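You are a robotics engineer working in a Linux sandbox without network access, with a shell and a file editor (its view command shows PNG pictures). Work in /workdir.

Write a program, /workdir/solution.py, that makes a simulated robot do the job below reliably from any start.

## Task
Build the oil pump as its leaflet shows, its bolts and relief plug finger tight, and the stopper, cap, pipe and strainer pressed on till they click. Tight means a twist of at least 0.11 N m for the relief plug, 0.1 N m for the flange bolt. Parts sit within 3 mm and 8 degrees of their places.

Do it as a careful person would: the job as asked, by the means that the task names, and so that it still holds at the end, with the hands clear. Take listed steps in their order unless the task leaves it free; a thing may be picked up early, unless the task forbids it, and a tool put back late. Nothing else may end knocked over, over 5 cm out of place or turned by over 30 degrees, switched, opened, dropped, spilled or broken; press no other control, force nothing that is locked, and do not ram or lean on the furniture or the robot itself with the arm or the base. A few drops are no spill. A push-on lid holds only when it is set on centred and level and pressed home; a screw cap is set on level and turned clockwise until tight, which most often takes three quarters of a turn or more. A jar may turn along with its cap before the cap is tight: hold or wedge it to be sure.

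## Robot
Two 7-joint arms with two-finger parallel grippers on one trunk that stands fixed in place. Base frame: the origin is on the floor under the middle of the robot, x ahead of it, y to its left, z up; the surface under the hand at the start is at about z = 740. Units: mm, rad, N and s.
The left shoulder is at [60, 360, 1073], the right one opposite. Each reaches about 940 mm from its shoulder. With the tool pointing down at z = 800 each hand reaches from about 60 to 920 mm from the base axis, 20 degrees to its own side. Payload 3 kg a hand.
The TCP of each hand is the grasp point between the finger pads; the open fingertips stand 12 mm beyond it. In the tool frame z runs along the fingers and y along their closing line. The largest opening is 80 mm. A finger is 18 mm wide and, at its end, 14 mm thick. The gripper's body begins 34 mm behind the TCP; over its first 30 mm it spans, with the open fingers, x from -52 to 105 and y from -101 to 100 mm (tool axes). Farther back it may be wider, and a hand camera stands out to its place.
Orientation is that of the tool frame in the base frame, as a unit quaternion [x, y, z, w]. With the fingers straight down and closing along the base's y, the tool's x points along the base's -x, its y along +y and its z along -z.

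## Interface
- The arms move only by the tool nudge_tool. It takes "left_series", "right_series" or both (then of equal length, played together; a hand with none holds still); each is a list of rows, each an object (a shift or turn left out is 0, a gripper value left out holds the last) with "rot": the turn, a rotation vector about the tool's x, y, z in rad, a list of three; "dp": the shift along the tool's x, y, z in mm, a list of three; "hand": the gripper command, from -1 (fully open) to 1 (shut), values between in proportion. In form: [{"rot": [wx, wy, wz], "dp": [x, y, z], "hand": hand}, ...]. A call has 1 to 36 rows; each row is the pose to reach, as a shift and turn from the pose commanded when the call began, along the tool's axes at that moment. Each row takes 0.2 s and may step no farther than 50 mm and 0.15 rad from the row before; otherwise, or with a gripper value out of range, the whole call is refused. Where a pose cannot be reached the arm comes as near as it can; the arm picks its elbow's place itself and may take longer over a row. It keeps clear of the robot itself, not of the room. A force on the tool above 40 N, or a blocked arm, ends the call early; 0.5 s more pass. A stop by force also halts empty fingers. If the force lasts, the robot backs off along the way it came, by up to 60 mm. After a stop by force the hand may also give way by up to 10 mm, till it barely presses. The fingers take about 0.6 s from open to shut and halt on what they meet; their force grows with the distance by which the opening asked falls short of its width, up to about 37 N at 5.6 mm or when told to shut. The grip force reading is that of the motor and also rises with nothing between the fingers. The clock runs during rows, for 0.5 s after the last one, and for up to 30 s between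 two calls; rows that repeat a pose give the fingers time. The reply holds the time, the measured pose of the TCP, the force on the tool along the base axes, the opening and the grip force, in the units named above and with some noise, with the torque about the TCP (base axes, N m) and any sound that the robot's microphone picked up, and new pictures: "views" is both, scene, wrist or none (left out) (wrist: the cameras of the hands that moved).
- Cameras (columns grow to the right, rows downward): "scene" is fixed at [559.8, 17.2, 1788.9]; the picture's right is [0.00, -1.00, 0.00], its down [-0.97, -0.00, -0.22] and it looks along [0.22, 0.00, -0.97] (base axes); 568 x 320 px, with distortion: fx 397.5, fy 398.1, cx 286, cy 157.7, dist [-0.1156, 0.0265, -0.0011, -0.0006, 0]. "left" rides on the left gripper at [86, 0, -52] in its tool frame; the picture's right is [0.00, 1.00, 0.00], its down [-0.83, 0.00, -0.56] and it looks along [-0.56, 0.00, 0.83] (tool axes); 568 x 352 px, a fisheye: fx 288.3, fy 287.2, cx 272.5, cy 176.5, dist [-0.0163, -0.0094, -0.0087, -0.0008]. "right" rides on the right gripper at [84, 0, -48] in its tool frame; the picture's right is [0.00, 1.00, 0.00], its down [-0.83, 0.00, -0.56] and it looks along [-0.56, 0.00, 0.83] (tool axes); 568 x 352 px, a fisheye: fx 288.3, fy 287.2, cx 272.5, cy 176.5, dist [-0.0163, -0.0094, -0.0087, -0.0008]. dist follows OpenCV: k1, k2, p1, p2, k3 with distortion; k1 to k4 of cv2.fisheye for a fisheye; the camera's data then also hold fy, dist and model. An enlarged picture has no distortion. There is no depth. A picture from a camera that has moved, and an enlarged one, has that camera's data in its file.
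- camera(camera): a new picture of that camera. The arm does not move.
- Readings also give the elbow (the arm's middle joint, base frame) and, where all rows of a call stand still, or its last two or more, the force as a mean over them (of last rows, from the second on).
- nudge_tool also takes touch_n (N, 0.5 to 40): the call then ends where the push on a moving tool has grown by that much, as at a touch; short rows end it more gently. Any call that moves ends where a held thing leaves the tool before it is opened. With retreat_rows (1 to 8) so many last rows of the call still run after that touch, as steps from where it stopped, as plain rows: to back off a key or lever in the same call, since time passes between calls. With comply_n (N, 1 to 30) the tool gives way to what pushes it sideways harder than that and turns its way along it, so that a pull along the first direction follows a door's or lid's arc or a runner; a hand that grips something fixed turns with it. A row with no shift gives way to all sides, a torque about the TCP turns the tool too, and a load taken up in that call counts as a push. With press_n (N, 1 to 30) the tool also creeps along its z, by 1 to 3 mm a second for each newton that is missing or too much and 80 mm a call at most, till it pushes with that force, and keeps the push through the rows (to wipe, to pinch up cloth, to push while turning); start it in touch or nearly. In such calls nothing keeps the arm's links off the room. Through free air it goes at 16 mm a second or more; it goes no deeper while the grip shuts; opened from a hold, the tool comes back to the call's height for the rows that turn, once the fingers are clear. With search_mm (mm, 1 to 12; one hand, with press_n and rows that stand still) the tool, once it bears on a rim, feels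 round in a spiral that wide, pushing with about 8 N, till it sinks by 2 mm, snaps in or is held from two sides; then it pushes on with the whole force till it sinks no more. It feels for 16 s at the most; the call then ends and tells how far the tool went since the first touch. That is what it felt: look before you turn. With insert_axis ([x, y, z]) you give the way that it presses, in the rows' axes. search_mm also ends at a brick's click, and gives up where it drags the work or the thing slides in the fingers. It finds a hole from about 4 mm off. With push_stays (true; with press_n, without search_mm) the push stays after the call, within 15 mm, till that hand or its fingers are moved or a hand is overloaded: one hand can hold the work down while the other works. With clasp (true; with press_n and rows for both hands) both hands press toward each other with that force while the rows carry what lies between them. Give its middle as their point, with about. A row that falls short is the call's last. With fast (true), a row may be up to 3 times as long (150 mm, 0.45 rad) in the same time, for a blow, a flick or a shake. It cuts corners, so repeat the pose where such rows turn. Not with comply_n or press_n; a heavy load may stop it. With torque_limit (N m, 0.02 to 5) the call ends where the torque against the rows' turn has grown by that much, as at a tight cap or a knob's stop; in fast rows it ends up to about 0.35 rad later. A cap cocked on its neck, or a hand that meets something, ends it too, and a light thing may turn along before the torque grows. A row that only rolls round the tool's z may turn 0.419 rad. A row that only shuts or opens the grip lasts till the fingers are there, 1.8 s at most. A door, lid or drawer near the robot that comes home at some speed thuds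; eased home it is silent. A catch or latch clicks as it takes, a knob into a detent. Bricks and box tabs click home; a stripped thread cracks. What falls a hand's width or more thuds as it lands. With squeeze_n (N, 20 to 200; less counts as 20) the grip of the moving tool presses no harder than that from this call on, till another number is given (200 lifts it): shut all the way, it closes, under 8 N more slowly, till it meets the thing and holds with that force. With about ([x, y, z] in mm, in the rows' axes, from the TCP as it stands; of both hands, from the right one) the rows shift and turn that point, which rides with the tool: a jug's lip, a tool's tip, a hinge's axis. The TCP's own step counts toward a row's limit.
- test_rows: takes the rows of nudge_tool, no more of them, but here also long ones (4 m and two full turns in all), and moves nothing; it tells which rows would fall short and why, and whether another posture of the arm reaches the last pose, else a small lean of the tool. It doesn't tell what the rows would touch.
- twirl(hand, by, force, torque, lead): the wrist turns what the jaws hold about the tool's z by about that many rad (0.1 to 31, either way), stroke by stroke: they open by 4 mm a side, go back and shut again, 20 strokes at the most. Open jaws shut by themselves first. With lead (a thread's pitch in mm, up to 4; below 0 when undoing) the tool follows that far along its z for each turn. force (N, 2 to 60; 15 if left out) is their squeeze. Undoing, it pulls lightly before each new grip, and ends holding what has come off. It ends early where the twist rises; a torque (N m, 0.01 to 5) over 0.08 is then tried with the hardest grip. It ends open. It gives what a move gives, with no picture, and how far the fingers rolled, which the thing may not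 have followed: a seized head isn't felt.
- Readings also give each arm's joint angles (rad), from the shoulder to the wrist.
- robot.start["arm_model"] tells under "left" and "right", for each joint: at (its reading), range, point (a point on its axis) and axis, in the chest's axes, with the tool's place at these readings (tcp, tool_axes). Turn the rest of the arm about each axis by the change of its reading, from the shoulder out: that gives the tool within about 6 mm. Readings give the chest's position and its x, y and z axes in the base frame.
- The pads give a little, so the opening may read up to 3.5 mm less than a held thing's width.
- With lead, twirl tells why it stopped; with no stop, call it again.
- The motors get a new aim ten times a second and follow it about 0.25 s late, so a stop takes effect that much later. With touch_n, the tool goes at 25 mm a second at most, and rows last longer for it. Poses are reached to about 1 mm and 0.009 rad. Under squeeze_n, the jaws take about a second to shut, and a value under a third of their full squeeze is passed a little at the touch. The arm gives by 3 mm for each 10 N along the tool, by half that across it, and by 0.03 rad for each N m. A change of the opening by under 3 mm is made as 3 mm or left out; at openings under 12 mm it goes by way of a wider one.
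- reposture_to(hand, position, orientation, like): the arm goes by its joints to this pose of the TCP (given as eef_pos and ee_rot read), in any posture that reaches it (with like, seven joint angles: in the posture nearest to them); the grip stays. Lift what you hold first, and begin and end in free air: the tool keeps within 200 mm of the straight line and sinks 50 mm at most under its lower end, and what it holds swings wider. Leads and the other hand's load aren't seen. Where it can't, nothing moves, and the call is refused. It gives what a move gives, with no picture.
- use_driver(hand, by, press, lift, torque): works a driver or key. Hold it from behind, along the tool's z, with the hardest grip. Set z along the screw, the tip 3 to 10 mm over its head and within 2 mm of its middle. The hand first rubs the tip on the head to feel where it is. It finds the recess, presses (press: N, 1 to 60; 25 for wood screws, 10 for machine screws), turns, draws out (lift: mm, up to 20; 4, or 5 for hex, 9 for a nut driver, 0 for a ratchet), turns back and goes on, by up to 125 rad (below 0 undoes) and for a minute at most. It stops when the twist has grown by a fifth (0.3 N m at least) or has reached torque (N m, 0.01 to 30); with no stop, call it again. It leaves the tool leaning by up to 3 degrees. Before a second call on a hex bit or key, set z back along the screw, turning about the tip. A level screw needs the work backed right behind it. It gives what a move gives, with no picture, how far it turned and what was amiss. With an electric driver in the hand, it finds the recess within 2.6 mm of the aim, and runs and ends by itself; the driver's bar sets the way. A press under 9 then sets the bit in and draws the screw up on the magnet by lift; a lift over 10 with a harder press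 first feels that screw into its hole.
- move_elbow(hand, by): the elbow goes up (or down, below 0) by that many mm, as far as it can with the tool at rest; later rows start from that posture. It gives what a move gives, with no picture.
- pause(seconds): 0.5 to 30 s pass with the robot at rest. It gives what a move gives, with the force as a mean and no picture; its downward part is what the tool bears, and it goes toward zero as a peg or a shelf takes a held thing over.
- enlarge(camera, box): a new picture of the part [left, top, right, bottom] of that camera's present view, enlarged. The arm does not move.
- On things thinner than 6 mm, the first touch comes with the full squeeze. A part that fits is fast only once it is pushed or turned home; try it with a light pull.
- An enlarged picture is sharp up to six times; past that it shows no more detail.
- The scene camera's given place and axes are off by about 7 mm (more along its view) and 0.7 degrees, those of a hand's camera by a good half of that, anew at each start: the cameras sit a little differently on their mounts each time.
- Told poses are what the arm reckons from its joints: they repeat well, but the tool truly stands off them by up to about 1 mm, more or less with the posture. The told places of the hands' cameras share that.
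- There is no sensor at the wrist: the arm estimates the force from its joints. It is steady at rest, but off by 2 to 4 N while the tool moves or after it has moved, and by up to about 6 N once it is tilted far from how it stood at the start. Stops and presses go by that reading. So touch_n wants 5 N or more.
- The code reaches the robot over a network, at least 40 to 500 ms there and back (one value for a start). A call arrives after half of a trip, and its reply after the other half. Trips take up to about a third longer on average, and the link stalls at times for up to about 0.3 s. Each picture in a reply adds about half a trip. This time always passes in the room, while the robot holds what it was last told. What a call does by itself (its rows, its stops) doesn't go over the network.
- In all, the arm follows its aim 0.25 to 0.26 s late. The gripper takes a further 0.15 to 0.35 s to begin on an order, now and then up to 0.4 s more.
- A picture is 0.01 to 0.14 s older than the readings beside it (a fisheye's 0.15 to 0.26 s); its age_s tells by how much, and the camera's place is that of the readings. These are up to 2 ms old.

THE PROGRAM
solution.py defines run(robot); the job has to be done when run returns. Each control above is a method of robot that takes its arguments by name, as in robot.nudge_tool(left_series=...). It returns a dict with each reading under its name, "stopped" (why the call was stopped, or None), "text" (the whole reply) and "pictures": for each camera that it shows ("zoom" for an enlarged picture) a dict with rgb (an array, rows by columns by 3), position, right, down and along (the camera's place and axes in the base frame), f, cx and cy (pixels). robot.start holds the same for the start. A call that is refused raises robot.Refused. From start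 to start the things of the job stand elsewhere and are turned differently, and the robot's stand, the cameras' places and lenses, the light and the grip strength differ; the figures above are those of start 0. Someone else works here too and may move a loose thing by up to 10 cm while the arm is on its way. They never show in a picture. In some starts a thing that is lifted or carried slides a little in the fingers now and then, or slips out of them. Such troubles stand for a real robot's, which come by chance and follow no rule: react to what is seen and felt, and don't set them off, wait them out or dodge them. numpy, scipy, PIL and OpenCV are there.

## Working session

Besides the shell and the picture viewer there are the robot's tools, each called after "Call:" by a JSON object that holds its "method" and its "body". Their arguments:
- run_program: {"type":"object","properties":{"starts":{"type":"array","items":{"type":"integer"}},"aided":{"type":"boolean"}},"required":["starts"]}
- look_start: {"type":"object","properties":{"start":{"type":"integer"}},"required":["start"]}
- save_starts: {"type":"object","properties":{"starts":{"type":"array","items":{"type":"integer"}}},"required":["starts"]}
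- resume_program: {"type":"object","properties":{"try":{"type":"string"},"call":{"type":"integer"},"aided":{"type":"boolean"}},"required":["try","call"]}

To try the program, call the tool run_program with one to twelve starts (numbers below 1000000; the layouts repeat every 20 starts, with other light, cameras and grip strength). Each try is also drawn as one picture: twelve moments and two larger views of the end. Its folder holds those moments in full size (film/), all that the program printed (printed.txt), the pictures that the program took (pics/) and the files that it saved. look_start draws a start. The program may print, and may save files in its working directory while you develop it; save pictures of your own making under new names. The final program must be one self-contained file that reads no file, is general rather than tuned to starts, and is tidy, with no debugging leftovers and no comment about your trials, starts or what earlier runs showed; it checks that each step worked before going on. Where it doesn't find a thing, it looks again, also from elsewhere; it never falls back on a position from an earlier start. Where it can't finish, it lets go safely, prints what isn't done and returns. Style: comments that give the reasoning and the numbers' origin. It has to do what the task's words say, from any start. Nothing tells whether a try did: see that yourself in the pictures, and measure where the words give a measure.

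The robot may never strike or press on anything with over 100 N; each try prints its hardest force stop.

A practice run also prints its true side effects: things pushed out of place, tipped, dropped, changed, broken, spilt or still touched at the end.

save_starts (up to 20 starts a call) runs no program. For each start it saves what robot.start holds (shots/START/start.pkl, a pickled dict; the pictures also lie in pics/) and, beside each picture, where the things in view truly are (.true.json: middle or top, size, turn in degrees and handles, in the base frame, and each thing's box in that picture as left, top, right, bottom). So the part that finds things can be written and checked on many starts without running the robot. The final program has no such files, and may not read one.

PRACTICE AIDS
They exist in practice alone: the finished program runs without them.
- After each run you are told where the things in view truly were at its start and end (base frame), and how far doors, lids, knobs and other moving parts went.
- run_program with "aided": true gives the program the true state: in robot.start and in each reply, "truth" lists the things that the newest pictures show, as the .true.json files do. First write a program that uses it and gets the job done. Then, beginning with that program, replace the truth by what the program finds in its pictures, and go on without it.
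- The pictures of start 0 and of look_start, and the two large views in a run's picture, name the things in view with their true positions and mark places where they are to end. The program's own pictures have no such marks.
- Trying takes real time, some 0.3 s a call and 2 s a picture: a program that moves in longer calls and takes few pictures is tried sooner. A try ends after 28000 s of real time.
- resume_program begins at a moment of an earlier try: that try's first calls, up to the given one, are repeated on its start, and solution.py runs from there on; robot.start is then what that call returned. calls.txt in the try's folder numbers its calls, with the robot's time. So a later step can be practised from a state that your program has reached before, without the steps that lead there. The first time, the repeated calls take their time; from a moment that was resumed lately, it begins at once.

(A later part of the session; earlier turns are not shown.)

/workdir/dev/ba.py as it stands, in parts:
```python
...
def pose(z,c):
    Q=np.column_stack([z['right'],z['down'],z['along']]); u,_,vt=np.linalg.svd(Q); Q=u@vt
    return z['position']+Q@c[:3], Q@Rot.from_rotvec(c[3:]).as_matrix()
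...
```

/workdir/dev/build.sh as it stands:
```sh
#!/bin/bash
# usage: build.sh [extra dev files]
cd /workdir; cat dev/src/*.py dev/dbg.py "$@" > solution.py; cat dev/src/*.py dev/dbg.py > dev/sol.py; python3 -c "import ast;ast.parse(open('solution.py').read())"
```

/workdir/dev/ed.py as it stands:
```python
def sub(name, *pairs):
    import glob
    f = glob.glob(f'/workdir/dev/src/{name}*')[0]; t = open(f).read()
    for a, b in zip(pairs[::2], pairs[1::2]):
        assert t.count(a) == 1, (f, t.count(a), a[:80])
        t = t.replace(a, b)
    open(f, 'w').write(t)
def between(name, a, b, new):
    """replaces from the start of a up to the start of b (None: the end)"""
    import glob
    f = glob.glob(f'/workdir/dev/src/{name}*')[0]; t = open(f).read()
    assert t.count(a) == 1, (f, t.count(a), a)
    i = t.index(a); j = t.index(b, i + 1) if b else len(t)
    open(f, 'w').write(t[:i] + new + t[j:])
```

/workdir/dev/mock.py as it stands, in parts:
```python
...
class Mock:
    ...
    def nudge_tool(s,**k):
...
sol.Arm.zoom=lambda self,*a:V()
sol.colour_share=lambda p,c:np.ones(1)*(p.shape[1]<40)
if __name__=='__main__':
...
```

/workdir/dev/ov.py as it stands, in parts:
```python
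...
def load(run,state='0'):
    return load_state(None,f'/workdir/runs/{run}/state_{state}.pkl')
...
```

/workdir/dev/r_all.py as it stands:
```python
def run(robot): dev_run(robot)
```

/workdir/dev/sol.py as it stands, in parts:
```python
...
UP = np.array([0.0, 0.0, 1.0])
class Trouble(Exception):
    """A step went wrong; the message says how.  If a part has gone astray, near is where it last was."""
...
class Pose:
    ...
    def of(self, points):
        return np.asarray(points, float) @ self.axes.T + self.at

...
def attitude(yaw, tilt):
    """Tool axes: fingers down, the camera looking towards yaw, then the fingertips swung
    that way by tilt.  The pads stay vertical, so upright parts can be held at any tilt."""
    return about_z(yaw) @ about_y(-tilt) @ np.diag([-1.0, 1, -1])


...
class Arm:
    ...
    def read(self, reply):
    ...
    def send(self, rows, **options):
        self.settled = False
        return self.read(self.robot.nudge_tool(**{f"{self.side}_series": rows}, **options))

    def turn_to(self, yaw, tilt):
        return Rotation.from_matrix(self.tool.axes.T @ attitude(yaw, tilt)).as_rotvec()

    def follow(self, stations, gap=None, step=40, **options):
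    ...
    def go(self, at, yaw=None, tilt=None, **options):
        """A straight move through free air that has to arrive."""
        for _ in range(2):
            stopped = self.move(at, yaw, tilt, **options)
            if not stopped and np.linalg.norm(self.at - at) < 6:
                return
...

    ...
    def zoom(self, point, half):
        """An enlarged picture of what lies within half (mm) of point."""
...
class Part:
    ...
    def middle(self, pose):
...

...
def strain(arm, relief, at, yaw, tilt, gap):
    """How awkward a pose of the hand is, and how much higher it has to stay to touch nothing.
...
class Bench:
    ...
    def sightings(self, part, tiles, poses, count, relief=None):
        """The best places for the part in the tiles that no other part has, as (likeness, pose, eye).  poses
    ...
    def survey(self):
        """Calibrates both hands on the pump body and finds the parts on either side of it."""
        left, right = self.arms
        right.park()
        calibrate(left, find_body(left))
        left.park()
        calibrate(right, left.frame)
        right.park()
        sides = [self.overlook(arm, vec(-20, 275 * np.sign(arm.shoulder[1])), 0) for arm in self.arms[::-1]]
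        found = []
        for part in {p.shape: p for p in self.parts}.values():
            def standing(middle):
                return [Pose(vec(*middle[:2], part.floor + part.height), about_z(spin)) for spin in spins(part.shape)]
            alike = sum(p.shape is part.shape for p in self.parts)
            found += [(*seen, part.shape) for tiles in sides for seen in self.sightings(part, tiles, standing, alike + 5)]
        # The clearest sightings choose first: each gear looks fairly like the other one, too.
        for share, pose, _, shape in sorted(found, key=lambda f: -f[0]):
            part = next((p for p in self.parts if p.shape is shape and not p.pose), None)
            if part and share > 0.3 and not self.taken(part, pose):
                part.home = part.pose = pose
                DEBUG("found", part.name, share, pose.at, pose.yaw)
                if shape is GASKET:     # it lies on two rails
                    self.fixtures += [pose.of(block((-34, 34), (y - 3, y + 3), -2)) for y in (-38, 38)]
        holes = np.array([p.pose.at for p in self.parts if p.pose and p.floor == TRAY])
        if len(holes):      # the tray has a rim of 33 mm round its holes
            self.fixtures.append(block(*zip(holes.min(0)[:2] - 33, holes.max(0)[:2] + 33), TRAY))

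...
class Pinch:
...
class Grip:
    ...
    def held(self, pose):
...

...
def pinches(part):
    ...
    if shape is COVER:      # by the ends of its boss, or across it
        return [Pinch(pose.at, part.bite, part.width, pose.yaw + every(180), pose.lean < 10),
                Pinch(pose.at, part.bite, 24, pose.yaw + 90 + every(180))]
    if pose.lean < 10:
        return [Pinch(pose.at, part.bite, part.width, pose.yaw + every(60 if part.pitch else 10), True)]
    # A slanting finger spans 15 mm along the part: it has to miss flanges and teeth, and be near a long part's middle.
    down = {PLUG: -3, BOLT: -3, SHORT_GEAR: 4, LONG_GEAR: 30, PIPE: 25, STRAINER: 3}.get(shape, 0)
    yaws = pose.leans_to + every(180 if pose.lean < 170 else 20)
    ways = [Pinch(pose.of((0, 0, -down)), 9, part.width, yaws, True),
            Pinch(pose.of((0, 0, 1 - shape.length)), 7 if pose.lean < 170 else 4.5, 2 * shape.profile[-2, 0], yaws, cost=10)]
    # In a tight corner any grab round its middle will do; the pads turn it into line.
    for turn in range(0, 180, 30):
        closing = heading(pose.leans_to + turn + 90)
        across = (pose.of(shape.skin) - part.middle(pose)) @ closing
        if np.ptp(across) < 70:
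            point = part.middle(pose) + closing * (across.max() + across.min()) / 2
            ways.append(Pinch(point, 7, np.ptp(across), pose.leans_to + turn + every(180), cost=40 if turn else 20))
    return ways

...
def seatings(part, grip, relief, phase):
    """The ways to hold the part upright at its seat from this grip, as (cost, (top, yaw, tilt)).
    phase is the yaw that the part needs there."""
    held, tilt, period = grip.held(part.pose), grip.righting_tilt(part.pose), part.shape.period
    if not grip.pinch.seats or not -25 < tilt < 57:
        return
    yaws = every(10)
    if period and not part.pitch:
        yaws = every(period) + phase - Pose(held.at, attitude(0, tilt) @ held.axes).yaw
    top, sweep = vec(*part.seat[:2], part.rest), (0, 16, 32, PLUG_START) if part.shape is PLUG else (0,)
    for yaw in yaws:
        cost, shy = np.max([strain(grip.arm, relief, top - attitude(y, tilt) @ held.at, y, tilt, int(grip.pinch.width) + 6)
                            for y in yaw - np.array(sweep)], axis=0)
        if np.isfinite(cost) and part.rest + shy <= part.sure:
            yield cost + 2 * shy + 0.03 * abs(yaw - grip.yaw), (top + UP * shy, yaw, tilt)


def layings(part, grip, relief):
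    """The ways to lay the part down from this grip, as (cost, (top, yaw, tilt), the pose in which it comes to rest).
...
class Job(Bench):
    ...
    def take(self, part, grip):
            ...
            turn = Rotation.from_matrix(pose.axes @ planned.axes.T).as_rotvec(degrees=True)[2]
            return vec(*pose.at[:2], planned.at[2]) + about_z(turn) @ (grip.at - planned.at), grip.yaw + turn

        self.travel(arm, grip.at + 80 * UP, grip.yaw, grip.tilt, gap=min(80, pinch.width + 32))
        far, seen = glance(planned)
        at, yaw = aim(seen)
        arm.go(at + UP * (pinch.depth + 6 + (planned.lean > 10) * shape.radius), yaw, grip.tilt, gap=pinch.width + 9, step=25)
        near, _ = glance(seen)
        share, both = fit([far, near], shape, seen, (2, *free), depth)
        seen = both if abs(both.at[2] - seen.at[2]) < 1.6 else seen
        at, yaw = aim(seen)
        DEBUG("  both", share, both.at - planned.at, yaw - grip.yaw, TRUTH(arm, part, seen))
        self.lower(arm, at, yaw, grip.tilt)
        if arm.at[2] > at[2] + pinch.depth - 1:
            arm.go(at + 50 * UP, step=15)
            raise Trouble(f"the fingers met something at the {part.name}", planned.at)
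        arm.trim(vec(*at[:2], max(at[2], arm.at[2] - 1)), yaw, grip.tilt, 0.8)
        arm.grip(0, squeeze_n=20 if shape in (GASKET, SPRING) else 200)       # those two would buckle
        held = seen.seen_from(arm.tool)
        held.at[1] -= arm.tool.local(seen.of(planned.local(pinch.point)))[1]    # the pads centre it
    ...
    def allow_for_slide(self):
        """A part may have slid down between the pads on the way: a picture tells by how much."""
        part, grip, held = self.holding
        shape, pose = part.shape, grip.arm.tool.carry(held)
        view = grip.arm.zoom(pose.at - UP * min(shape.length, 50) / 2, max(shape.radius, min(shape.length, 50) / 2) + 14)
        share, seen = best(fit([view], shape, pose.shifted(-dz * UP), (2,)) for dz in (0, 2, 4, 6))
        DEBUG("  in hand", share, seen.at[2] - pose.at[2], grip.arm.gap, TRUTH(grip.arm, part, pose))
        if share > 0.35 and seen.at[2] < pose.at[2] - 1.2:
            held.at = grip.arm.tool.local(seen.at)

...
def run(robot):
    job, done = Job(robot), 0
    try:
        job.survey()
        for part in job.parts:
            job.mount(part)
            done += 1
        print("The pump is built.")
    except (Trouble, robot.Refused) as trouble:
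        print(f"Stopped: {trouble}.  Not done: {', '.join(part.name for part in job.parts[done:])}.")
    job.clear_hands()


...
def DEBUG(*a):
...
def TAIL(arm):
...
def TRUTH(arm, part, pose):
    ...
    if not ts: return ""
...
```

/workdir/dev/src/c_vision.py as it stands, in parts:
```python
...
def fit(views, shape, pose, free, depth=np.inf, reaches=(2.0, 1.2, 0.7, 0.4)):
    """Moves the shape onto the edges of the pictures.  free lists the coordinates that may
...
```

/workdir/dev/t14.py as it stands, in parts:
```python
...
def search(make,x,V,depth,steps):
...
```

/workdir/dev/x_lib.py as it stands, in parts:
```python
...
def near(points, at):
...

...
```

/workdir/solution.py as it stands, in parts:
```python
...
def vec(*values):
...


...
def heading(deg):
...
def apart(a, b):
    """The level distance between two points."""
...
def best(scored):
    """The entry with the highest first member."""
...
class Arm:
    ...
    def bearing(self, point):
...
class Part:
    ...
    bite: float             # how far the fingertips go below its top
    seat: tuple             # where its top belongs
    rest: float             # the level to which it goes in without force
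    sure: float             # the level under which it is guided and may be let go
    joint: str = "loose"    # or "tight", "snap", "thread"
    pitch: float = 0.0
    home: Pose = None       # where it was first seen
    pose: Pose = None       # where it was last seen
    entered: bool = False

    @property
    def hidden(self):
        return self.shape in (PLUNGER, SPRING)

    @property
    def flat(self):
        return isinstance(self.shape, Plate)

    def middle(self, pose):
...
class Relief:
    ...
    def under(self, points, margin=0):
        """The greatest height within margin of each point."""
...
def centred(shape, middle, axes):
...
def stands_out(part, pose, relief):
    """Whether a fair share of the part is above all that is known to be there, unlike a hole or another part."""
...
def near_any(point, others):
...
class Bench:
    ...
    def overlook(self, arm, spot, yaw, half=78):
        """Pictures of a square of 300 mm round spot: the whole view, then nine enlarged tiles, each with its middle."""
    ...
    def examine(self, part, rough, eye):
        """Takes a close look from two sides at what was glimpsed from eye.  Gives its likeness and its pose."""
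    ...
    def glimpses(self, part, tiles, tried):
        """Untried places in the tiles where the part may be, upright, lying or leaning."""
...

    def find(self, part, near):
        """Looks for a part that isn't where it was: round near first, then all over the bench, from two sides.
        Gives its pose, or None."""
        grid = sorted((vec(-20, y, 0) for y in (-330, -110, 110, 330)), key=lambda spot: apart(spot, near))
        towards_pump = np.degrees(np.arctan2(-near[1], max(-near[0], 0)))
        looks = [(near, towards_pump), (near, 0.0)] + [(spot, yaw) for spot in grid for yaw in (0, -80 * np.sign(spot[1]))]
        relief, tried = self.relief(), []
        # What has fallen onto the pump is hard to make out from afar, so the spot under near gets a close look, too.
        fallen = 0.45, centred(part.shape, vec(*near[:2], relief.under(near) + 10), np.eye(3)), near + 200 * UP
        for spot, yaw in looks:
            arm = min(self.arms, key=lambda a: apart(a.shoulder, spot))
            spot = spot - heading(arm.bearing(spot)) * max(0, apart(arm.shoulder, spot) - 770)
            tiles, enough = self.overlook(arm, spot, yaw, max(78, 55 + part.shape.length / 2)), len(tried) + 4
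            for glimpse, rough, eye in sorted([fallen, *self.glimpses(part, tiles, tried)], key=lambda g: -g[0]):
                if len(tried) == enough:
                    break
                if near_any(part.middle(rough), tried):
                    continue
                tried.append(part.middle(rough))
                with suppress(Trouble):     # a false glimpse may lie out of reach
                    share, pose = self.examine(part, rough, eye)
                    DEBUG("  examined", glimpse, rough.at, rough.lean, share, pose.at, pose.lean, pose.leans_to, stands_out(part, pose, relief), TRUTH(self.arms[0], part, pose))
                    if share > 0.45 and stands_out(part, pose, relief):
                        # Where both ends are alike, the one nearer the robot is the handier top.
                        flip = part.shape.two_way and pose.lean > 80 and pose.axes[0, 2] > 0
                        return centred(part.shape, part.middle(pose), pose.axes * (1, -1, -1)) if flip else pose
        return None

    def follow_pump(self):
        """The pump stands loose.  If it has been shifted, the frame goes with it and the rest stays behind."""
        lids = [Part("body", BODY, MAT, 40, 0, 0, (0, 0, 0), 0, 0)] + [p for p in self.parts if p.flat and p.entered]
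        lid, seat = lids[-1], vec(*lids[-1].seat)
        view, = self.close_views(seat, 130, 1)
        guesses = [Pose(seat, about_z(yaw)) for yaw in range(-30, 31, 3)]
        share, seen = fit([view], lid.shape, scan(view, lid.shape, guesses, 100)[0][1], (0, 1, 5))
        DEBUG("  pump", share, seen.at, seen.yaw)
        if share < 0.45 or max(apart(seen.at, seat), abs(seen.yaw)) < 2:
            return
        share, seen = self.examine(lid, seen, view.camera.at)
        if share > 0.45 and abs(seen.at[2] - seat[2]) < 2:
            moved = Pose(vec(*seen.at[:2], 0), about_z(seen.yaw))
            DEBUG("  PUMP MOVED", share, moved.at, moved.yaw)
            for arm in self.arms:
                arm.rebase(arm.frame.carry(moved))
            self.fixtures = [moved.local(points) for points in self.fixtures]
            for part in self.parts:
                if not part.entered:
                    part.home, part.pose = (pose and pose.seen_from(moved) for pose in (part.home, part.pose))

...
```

```bash
cd /workdir/dev; cat > final.sh <<'E'
#!/bin/bash
# clean build: dev/src without the DEBUG lines
cd /workdir; cat dev/src/*.py | grep -v '^\s*DEBUG(' > ${1:-solution.py}
python3 -c "import ast,sys;ast.parse(open('${1:-solution.py}').read())"; grep -n 'DEBUG\|TRUTH\|TAIL' ${1:-solution.py}; awk 'length>120{print FILENAME": "FNR": "length}' ${1:-solution.py}; wc -l ${1:-solution.py}
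E
chmod +x final.sh; ./final.sh /tmp/final.py; python3 -m pyflakes /tmp/final.py; which pylint flake8 pycodestyle; awk 'length>120{print FNR": "$0}' /tmp/final.py
```

```text
/tmp/final.py: 804: 122
/tmp/final.py: 1020: 122
/tmp/final.py: 1081: 123
/tmp/final.py: 1184: 125
/tmp/final.py: 1224: 123
/tmp/final.py: 1250: 122
/tmp/final.py: 1270: 127
/tmp/final.py: 1280: 123
/tmp/final.py: 1300: 127
/tmp/final.py: 1313: 126
/tmp/final.py: 1383: 121
1625 /tmp/final.py
804:         slices = [(level, p[p[:, 2] > level - 0.3, :2]) for p in things for level in np.unique(np.round(2 * p[:, 2])) / 2]
1020:             found += [(*seen, part.shape) for tiles in sides for seen in self.sightings(part, tiles, standing, alike + 5)]
1081:         looks = [(near, towards_pump), (near, 0.0)] + [(spot, yaw) for spot in grid for yaw in (0, -80 * np.sign(spot[1]))]
1184:             Pinch(pose.of((0, 0, 1 - shape.length)), 7 if pose.lean < 170 else 4.5, 2 * shape.profile[-2, 0], yaws, cost=10)]
1224:         cost, shy = np.max([strain(grip.arm, relief, top - attitude(y, tilt) @ held.at, y, tilt, int(grip.pinch.width) + 6)
1250:             cost += 4 * shy + 0.03 * abs(yaw - grip.yaw) + abs(lean - laid.lean) + 0.2 * bool(lean) * (180 - abs(towards))
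1270:         return picks, [(cost + more, grip, goal) for cost, grip in picks for more, goal in seatings(part, grip, relief, phase)]
1280:         ways = [(cost + more, grip, *way) for cost, grip in by_tilt.values() for more, *way in layings(part, grip, relief)]
1300:             view = arm.zoom(part.middle(pose) if lying else pose.at - 5 * UP, max(shape.radius, lying * shape.length / 2) + 18)
1313:         arm.go(at + UP * (pinch.depth + 6 + (planned.lean > 10) * shape.radius), yaw, grip.tilt, gap=pinch.width + 9, step=25)
1383:         view = grip.arm.zoom(pose.at - UP * min(shape.length, 50) / 2, max(shape.radius, min(shape.length, 50) / 2) + 14)
python3.13: No module named pyflakes
which: no pylint in (/usr/local/sbin:/usr/local/bin:/usr/sbin:/usr/bin:/sbin:/bin)
which: no flake8 in (/usr/local/sbin:/usr/local/bin:/usr/sbin:/usr/bin:/sbin:/bin)
which: no pycodestyle in (/usr/local/sbin:/usr/local/bin:/usr/sbin:/usr/bin:/sbin:/bin)
```

```bash
cd /workdir/dev; python3 - <<'E'
from ed import *
sub('f_', '''        slices = [(level, p[p[:, 2] > level - 0.3, :2]) for p in things for level in np.unique(np.round(2 * p[:, 2])) / 2]
''','''        slices = [(level, p[p[:, 2] > level - 0.3, :2])
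                  for p in things for level in np.unique(np.round(2 * p[:, 2])) / 2]
''')
sub('g_', '''            alike = sum(p.shape is part.shape for p in self.parts)
            found += [(*seen, part.shape) for tiles in sides for seen in self.sightings(part, tiles, standing, alike + 5)]
''','''            count = 5 + sum(p.shape is part.shape for p in self.parts)
            found += [(*seen, part.shape) for tiles in sides for seen in self.sightings(part, tiles, standing, count)]
''','''        looks = [(near, towards_pump), (near, 0.0)] + [(spot, yaw) for spot in grid for yaw in (0, -80 * np.sign(spot[1]))]
''','''        looks = [(near, towards_pump), (near, 0.0)]
        looks += [(spot, yaw) for spot in grid for yaw in (0, -80 * np.sign(spot[1]))]
''')
sub('h_', '''    ways = [Pinch(pose.of((0, 0, -down)), 9, part.width, yaws, True),
            Pinch(pose.of((0, 0, 1 - shape.length)), 7 if pose.lean < 170 else 4.5, 2 * shape.profile[-2, 0], yaws, cost=10)]
''','''    foot = pose.of((0, 0, 1 - shape.length))
    ways = [Pinch(pose.of((0, 0, -down)), 9, part.width, yaws, True),
            Pinch(foot, 7 if pose.lean < 170 else 4.5, 2 * shape.profile[-2, 0], yaws, cost=10)]
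''','''    for yaw in yaws:
        cost, shy = np.max([strain(grip.arm, relief, top - attitude(y, tilt) @ held.at, y, tilt, int(grip.pinch.width) + 6)
''','''    gap = int(grip.pinch.width) + 6
    for yaw in yaws:
        cost, shy = np.max([strain(grip.arm, relief, top - attitude(y, tilt) @ held.at, y, tilt, gap)
''','''            cost += 4 * shy + 0.03 * abs(yaw - grip.yaw) + abs(lean - laid.lean) + 0.2 * bool(lean) * (180 - abs(towards))
''','''            cost += 4 * shy + 0.03 * abs(yaw - grip.yaw) + abs(lean - laid.lean)
            cost += 0.2 * bool(lean) * (180 - abs(towards))
''','''        return picks, [(cost + more, grip, goal) for cost, grip in picks for more, goal in seatings(part, grip, relief, phase)]
''','''        return picks, [(cost + more, grip, goal)
                       for cost, grip in picks for more, goal in seatings(part, grip, relief, phase)]
''','''        ways = [(cost + more, grip, *way) for cost, grip in by_tilt.values() for more, *way in layings(part, grip, relief)]
''','''        ways = [(cost + more, grip, *way)
                for cost, grip in by_tilt.values() for more, *way in layings(part, grip, relief)]
''','''            view = arm.zoom(part.middle(pose) if lying else pose.at - 5 * UP, max(shape.radius, lying * shape.length / 2) + 18)
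''','''            half = max(shape.radius, lying * shape.length / 2) + 18
            view = arm.zoom(part.middle(pose) if lying else pose.at - 5 * UP, half)
''','''        arm.go(at + UP * (pinch.depth + 6 + (planned.lean > 10) * shape.radius), yaw, grip.tilt, gap=pinch.width + 9, step=25)
''','''        hover = pinch.depth + 6 + (planned.lean > 10) * shape.radius
        arm.go(at + UP * hover, yaw, grip.tilt, gap=pinch.width + 9, step=25)
''','''        view = grip.arm.zoom(pose.at - UP * min(shape.length, 50) / 2, max(shape.radius, min(shape.length, 50) / 2) + 14)
''','''        half = min(shape.length, 50) / 2
        view = grip.arm.zoom(pose.at - UP * half, max(shape.radius, half) + 14)
''','''        share, both = fit([far, near], shape, seen, (2, *free), depth)
''','''        _, both = fit([far, near], shape, seen, (2, *free), depth)
''','''        DEBUG("  both", share, both.at''','''        DEBUG("  both", _, both.at''',
'''    except (Trouble, robot.Refused) as trouble:
''','''    except Exception as trouble:        # whatever has gone wrong, the hands have to end empty and clear
''')
sub('d_','''        return self.read(self.robot.nudge_tool(**{f"{self.side}_series": rows}, **options))
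''','''        try:
            return self.read(self.robot.nudge_tool(**{f"{self.side}_series": rows}, **options))
        except self.robot.Refused as refusal:
            raise Trouble(f"a move of the {self.side} hand was refused ({refusal})") from None
''')
E
cat > lint.py <<'E'
import ast,sys,collections
t=ast.parse(open(sys.argv[1]).read())
loads=collections.Counter(n.id for n in ast.walk(t) if isinstance(n,ast.Name) and isinstance(n.ctx,ast.Load))
attrs=collections.Counter(n.attr for n in ast.walk(t) if isinstance(n,ast.Attribute) and isinstance(n.ctx,ast.Load))
for n in ast.walk(t):
    if isinstance(n,(ast.FunctionDef,ast.ClassDef)) and not loads[n.name]+attrs[n.name] and not n.name.startswith('__'): print('unused def',n.name)
    if isinstance(n,ast.Attribute) and isinstance(n.ctx,ast.Store) and not attrs[n.attr]: print('unused attr',n.attr,n.lineno)
    if isinstance(n,ast.FunctionDef):
        L={m.id for m in ast.walk(n) if isinstance(m,ast.Name) and isinstance(m.ctx,ast.Load)}
        for m in ast.walk(n):
            if isinstance(m,ast.Name) and isinstance(m.ctx,ast.Store) and m.id not in L and m.id!='_': print('unused local',m.id,m.lineno)
        for a in n.args.args:
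            if a.arg not in L: print('unused arg',n.name,a.arg)
    if isinstance(n,(ast.Import,ast.ImportFrom)):
        for a in n.names:
            if not loads[a.asname or a.name]: print('unused import',a.name)
for n in t.body:
    if isinstance(n,ast.Assign):
        for m in ast.walk(n):
            if isinstance(m,ast.Name) and isinstance(m.ctx,ast.Store) and not loads[m.id]: print('unused global',m.id)
E
./final.sh /tmp/final.py; python3 lint.py /tmp/final.py
```

```text
1638 /tmp/final.py
unused arg leans self
unused arg edges eye
unused local glimpse 1094
unused arg lower self
unused arg gauge self
unused arg snug self
```

```bash
cd /workdir/dev; cat /tmp/t26_*.log; python3 - <<'E'
import pickle,numpy as np
O=pickle.load(open('/tmp/t26_0.pkl','rb'))+pickle.load(open('/tmp/t26_1.pkl','rb'))
print(len(O),max(o['i'] for o in O),np.mean([o['t'] for o in O]))
E
```

```text
done
184 115 13.549640772135362
```

```bash
cd /workdir/dev; python3 - <<'E'
import pickle,numpy as np
O=pickle.load(open('/tmp/t26_0.pkl','rb'))+pickle.load(open('/tmp/t26_1.pkl','rb'))
print(len(O))
def show(o): print(' ',o['i'],o['run'][-2:],o['name'][-10:],'s%.2f err%.0f aim%.0f lean%.0f/%s air%.1f tint%.2f'%(o['share'],o['err'],o['aim'],o['lean'],o['tilt'],o['air'],o['tint']),np.round(o['each'],2),'' if o['out'] else 'BURIED')
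T=[o for o in O if o['err']<6]; F=[o for o in O if o['err']>=6]
print('true',len(T)); [show(o) for o in sorted(T,key=lambda o:o['share']) if o['share']<0.62 or not o['out']]
print('air of true',np.round(np.percentile([o['air'] for o in T],[0,10,50,90,100]),1))
print('false',len(F)); [show(o) for o in sorted(F,key=lambda o:-o['share']) if o['share']>0.38 and o['out']]
print('missed'); [show(o) for o in F if o['aim']<20]
E
```

```text
210
true 118
  10 65 long gear s0.36 err2 aim8 lean90/95.0 air1.9 tint0.92 [0.33 0.39] 
  28 67 ief spring s0.49 err2 aim3 lean90/90.0 air1.0 tint0.81 [0.62 0.31] 
  17 65 long gear s0.49 err1 aim32 lean104/104.0 air-0.4 tint0.99 [0.43 0.55] 
  45 70 short gear s0.53 err1 aim3 lean32/35.0 air-5.0 tint0.71 [0.45 0.61] 
  74 74 elief plug s0.54 err0 aim11 lean100/92.0 air-22.0 tint0.94 [0.66 0.42] 
  77 75 short gear s0.61 err1 aim2 lean128/127.0 air-0.1 tint1.00 [0.64 0.58] 
  1 61 collar s0.61 err6 aim5 lean0/0.0 air1.2 tint0.92 [0.92 0.29] 
  58 72 elief plug s0.61 err0 aim1 lean100/99.0 air0.5 tint0.98 [0.6  0.62] 
  19 66 elief plug s0.62 err1 aim3 lean100/99.0 air0.7 tint0.71 [0.54 0.7 ] 
  114 81 dowel 2 s0.84 err0 aim14 lean0/2.0 air-20.9 tint1.00 [0.78 0.89] BURIED
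  115 81 dowel 2 s0.87 err0 aim20 lean0/2.0 air-20.7 tint0.97 [0.85 0.9 ] BURIED
air of true [-35.3  -6.1   0.4   0.9   1.9]
false 92
  115 81 dowel 2 s0.96 err213 aim214 lean0/2.0 air0.6 tint0.75 [0.97 0.95] 
  113 81 dowel 2 s0.53 err105 aim99 lean40/2.0 air-4.5 tint0.29 [0.85 0.24] 
  114 81 dowel 2 s0.49 err91 aim114 lean49/2.0 air-2.0 tint0.72 [0.64 0.35] 
  114 81 dowel 2 s0.49 err94 aim104 lean49/2.0 air10.2 tint0.67 [0.59 0.39] 
  113 81 dowel 2 s0.46 err11 aim49 lean0/2.0 air-13.8 tint0.00 [0.72 0.21] 
  115 81 dowel 2 s0.46 err88 aim117 lean54/2.0 air-5.8 tint0.74 [0.54 0.37] 
  113 81 dowel 2 s0.44 err71 aim90 lean43/2.0 air-0.7 tint0.21 [0.65 0.18] 
  102 78 short gear s0.40 err325 aim312 lean47/82.0 air-1.8 tint0.53 [0.69 0.03] 
  113 81 dowel 2 s0.39 err57 aim78 lean90/2.0 air-52.7 tint0.39 [0.47 0.34] 
missed
  71 74 long gear s0.26 err13 aim3 lean48/95.0 air-54.0 tint0.74 [0.38 0.13] 
```

```bash
cd /workdir/dev; python3 - <<'E'
from ed import *
between('g_','    def find(self, part, near):','    def follow_pump(self):','''    def search(self, part, near):
        """Yields what may be the part, as (likeness, pose): round near first, then all over the bench."""
        grid = sorted((vec(-20, y, 0) for y in (-330, -110, 110, 330)), key=lambda spot: apart(spot, near))
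        towards_pump = np.degrees(np.arctan2(-near[1], max(-near[0], 0)))
        looks = [(near, towards_pump), (near, 0.0)]
        looks += [(spot, yaw) for spot in grid for yaw in (0, -80 * np.sign(spot[1]))]
        relief, tried = self.relief(), []
        # What has fallen onto the pump is hard to make out from afar, so the spot under near gets a close look, too.
        fallen = 0.45, centred(part.shape, vec(*near[:2], relief.under(near) + 10), np.eye(3)), near + 200 * UP
        for spot, yaw in looks:
            arm = min(self.arms, key=lambda a: apart(a.shoulder, spot))
            spot = spot - heading(arm.bearing(spot)) * max(0, apart(arm.shoulder, spot) - 770)
            tiles, enough = self.overlook(arm, spot, yaw, max(78, 55 + part.shape.length / 2)), len(tried) + 4
            for _, rough, eye in sorted([fallen, *self.glimpses(part, tiles, tried)], key=lambda g: -g[0]):
                if len(tried) < enough and not near_any(part.middle(rough), tried):
                    tried.append(part.middle(rough))
                    with suppress(Trouble):     # a false glimpse may lie out of reach
                        share, pose = self.examine(part, rough, eye)
                        DEBUG("  examined", _, rough.at, rough.lean, share, pose.at, pose.lean, pose.leans_to, stands_out(part, pose, relief), TRUTH(self.arms[0], part, pose))
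                        if stands_out(part, pose, relief):
                            yield share, pose

    def find(self, part, near):
        """The pose of a part that isn't where it was, or None.  Other things can pass for it with a likeness
        of about a half, so such a sighting counts only if the bench shows nothing better, and three times at most."""
        share, pose = 0.35, None
        for sighting in self.search(part, near):
            share, pose = best([(share, pose), sighting])
            if share > 0.58:
                break
        else:
            part.doubts += 1
            if not pose or part.doubts > 3:
                return None
        # Where both ends are alike, the one nearer the robot is the handier top.
        flip = part.shape.two_way and pose.lean > 80 and pose.axes[0, 2] > 0
        return centred(part.shape, part.middle(pose), pose.axes * (1, -1, -1)) if flip else pose

''')
sub('f_','''    entered: bool = False
''','''    entered: bool = False
    doubts: int = 0         # how many searches for it have ended without a clear sighting
''')
E
cd ..; dev/build.sh dev/r_all.py; python3 dev/mock.py 2>&1 | grep -- '->' ; dev/final.sh; python3 dev/lint.py solution.py; head -12 solution.py
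```

```text
   -> 11 21 []
   -> 20 38 []
   -> 36 63 []
   -> 51 85 []
    job.mount(p); print('   ->',r.n,round(r.t),r.hits); r.hits=[]
1648 solution.py
unused arg leans self
unused arg edges eye
unused arg lower self
unused arg gauge self
unused arg snug self
"""Builds the gear oil pump in the leaflet's order.

All lengths are in mm, angles in degrees, forces in N.  The kit's dimensions
were measured on enlarged pictures; where things stand is always taken from
the hand cameras, which are first calibrated on the pump body.
"""
import re
from contextlib import suppress
from dataclasses import dataclass, field, replace
from functools import lru_cache
from itertools import product
```

```bash
cd /workdir; sed -i 's/sol.colour_share=lambda p,c:/sol.colour_share=lambda p,c,*a:/' dev/mock.py; dev/build.sh dev/r_all.py; python3 dev/mock.py 2>&1 | grep -- '->\|Error' ; dev/final.sh
```

```text
   -> 11 21 []
   -> 20 38 []
   -> 36 63 []
   -> 51 85 []
   -> 65 110 []
   -> 78 136 []
   -> 109 187 []
   -> 118 205 []
   -> 130 227 []
   -> 158 264 [(145, 'hand', 1.5, array([-30.,  48.,  38.]), 60), (145, 'hand', 9.5, array([-30.,  48.,  30.]), 60), (148, 'hand', 10.2, array([-30.,  48.,  29.]), -150), (148, 'hand', 10.2, array([-30.,  48.,  29.]), -150), (149, 'hand', 1.9, array([-30.,  48.,  38.]), -150)]
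   -> 188 310 []
   -> 216 348 []
   -> 243 387 []
   -> 260 412 []
   -> 274 436 []
   -> 284 455 []
   -> 302 486 []
   -> 317 511 []
   -> 338 544 []
1648 solution.py
```

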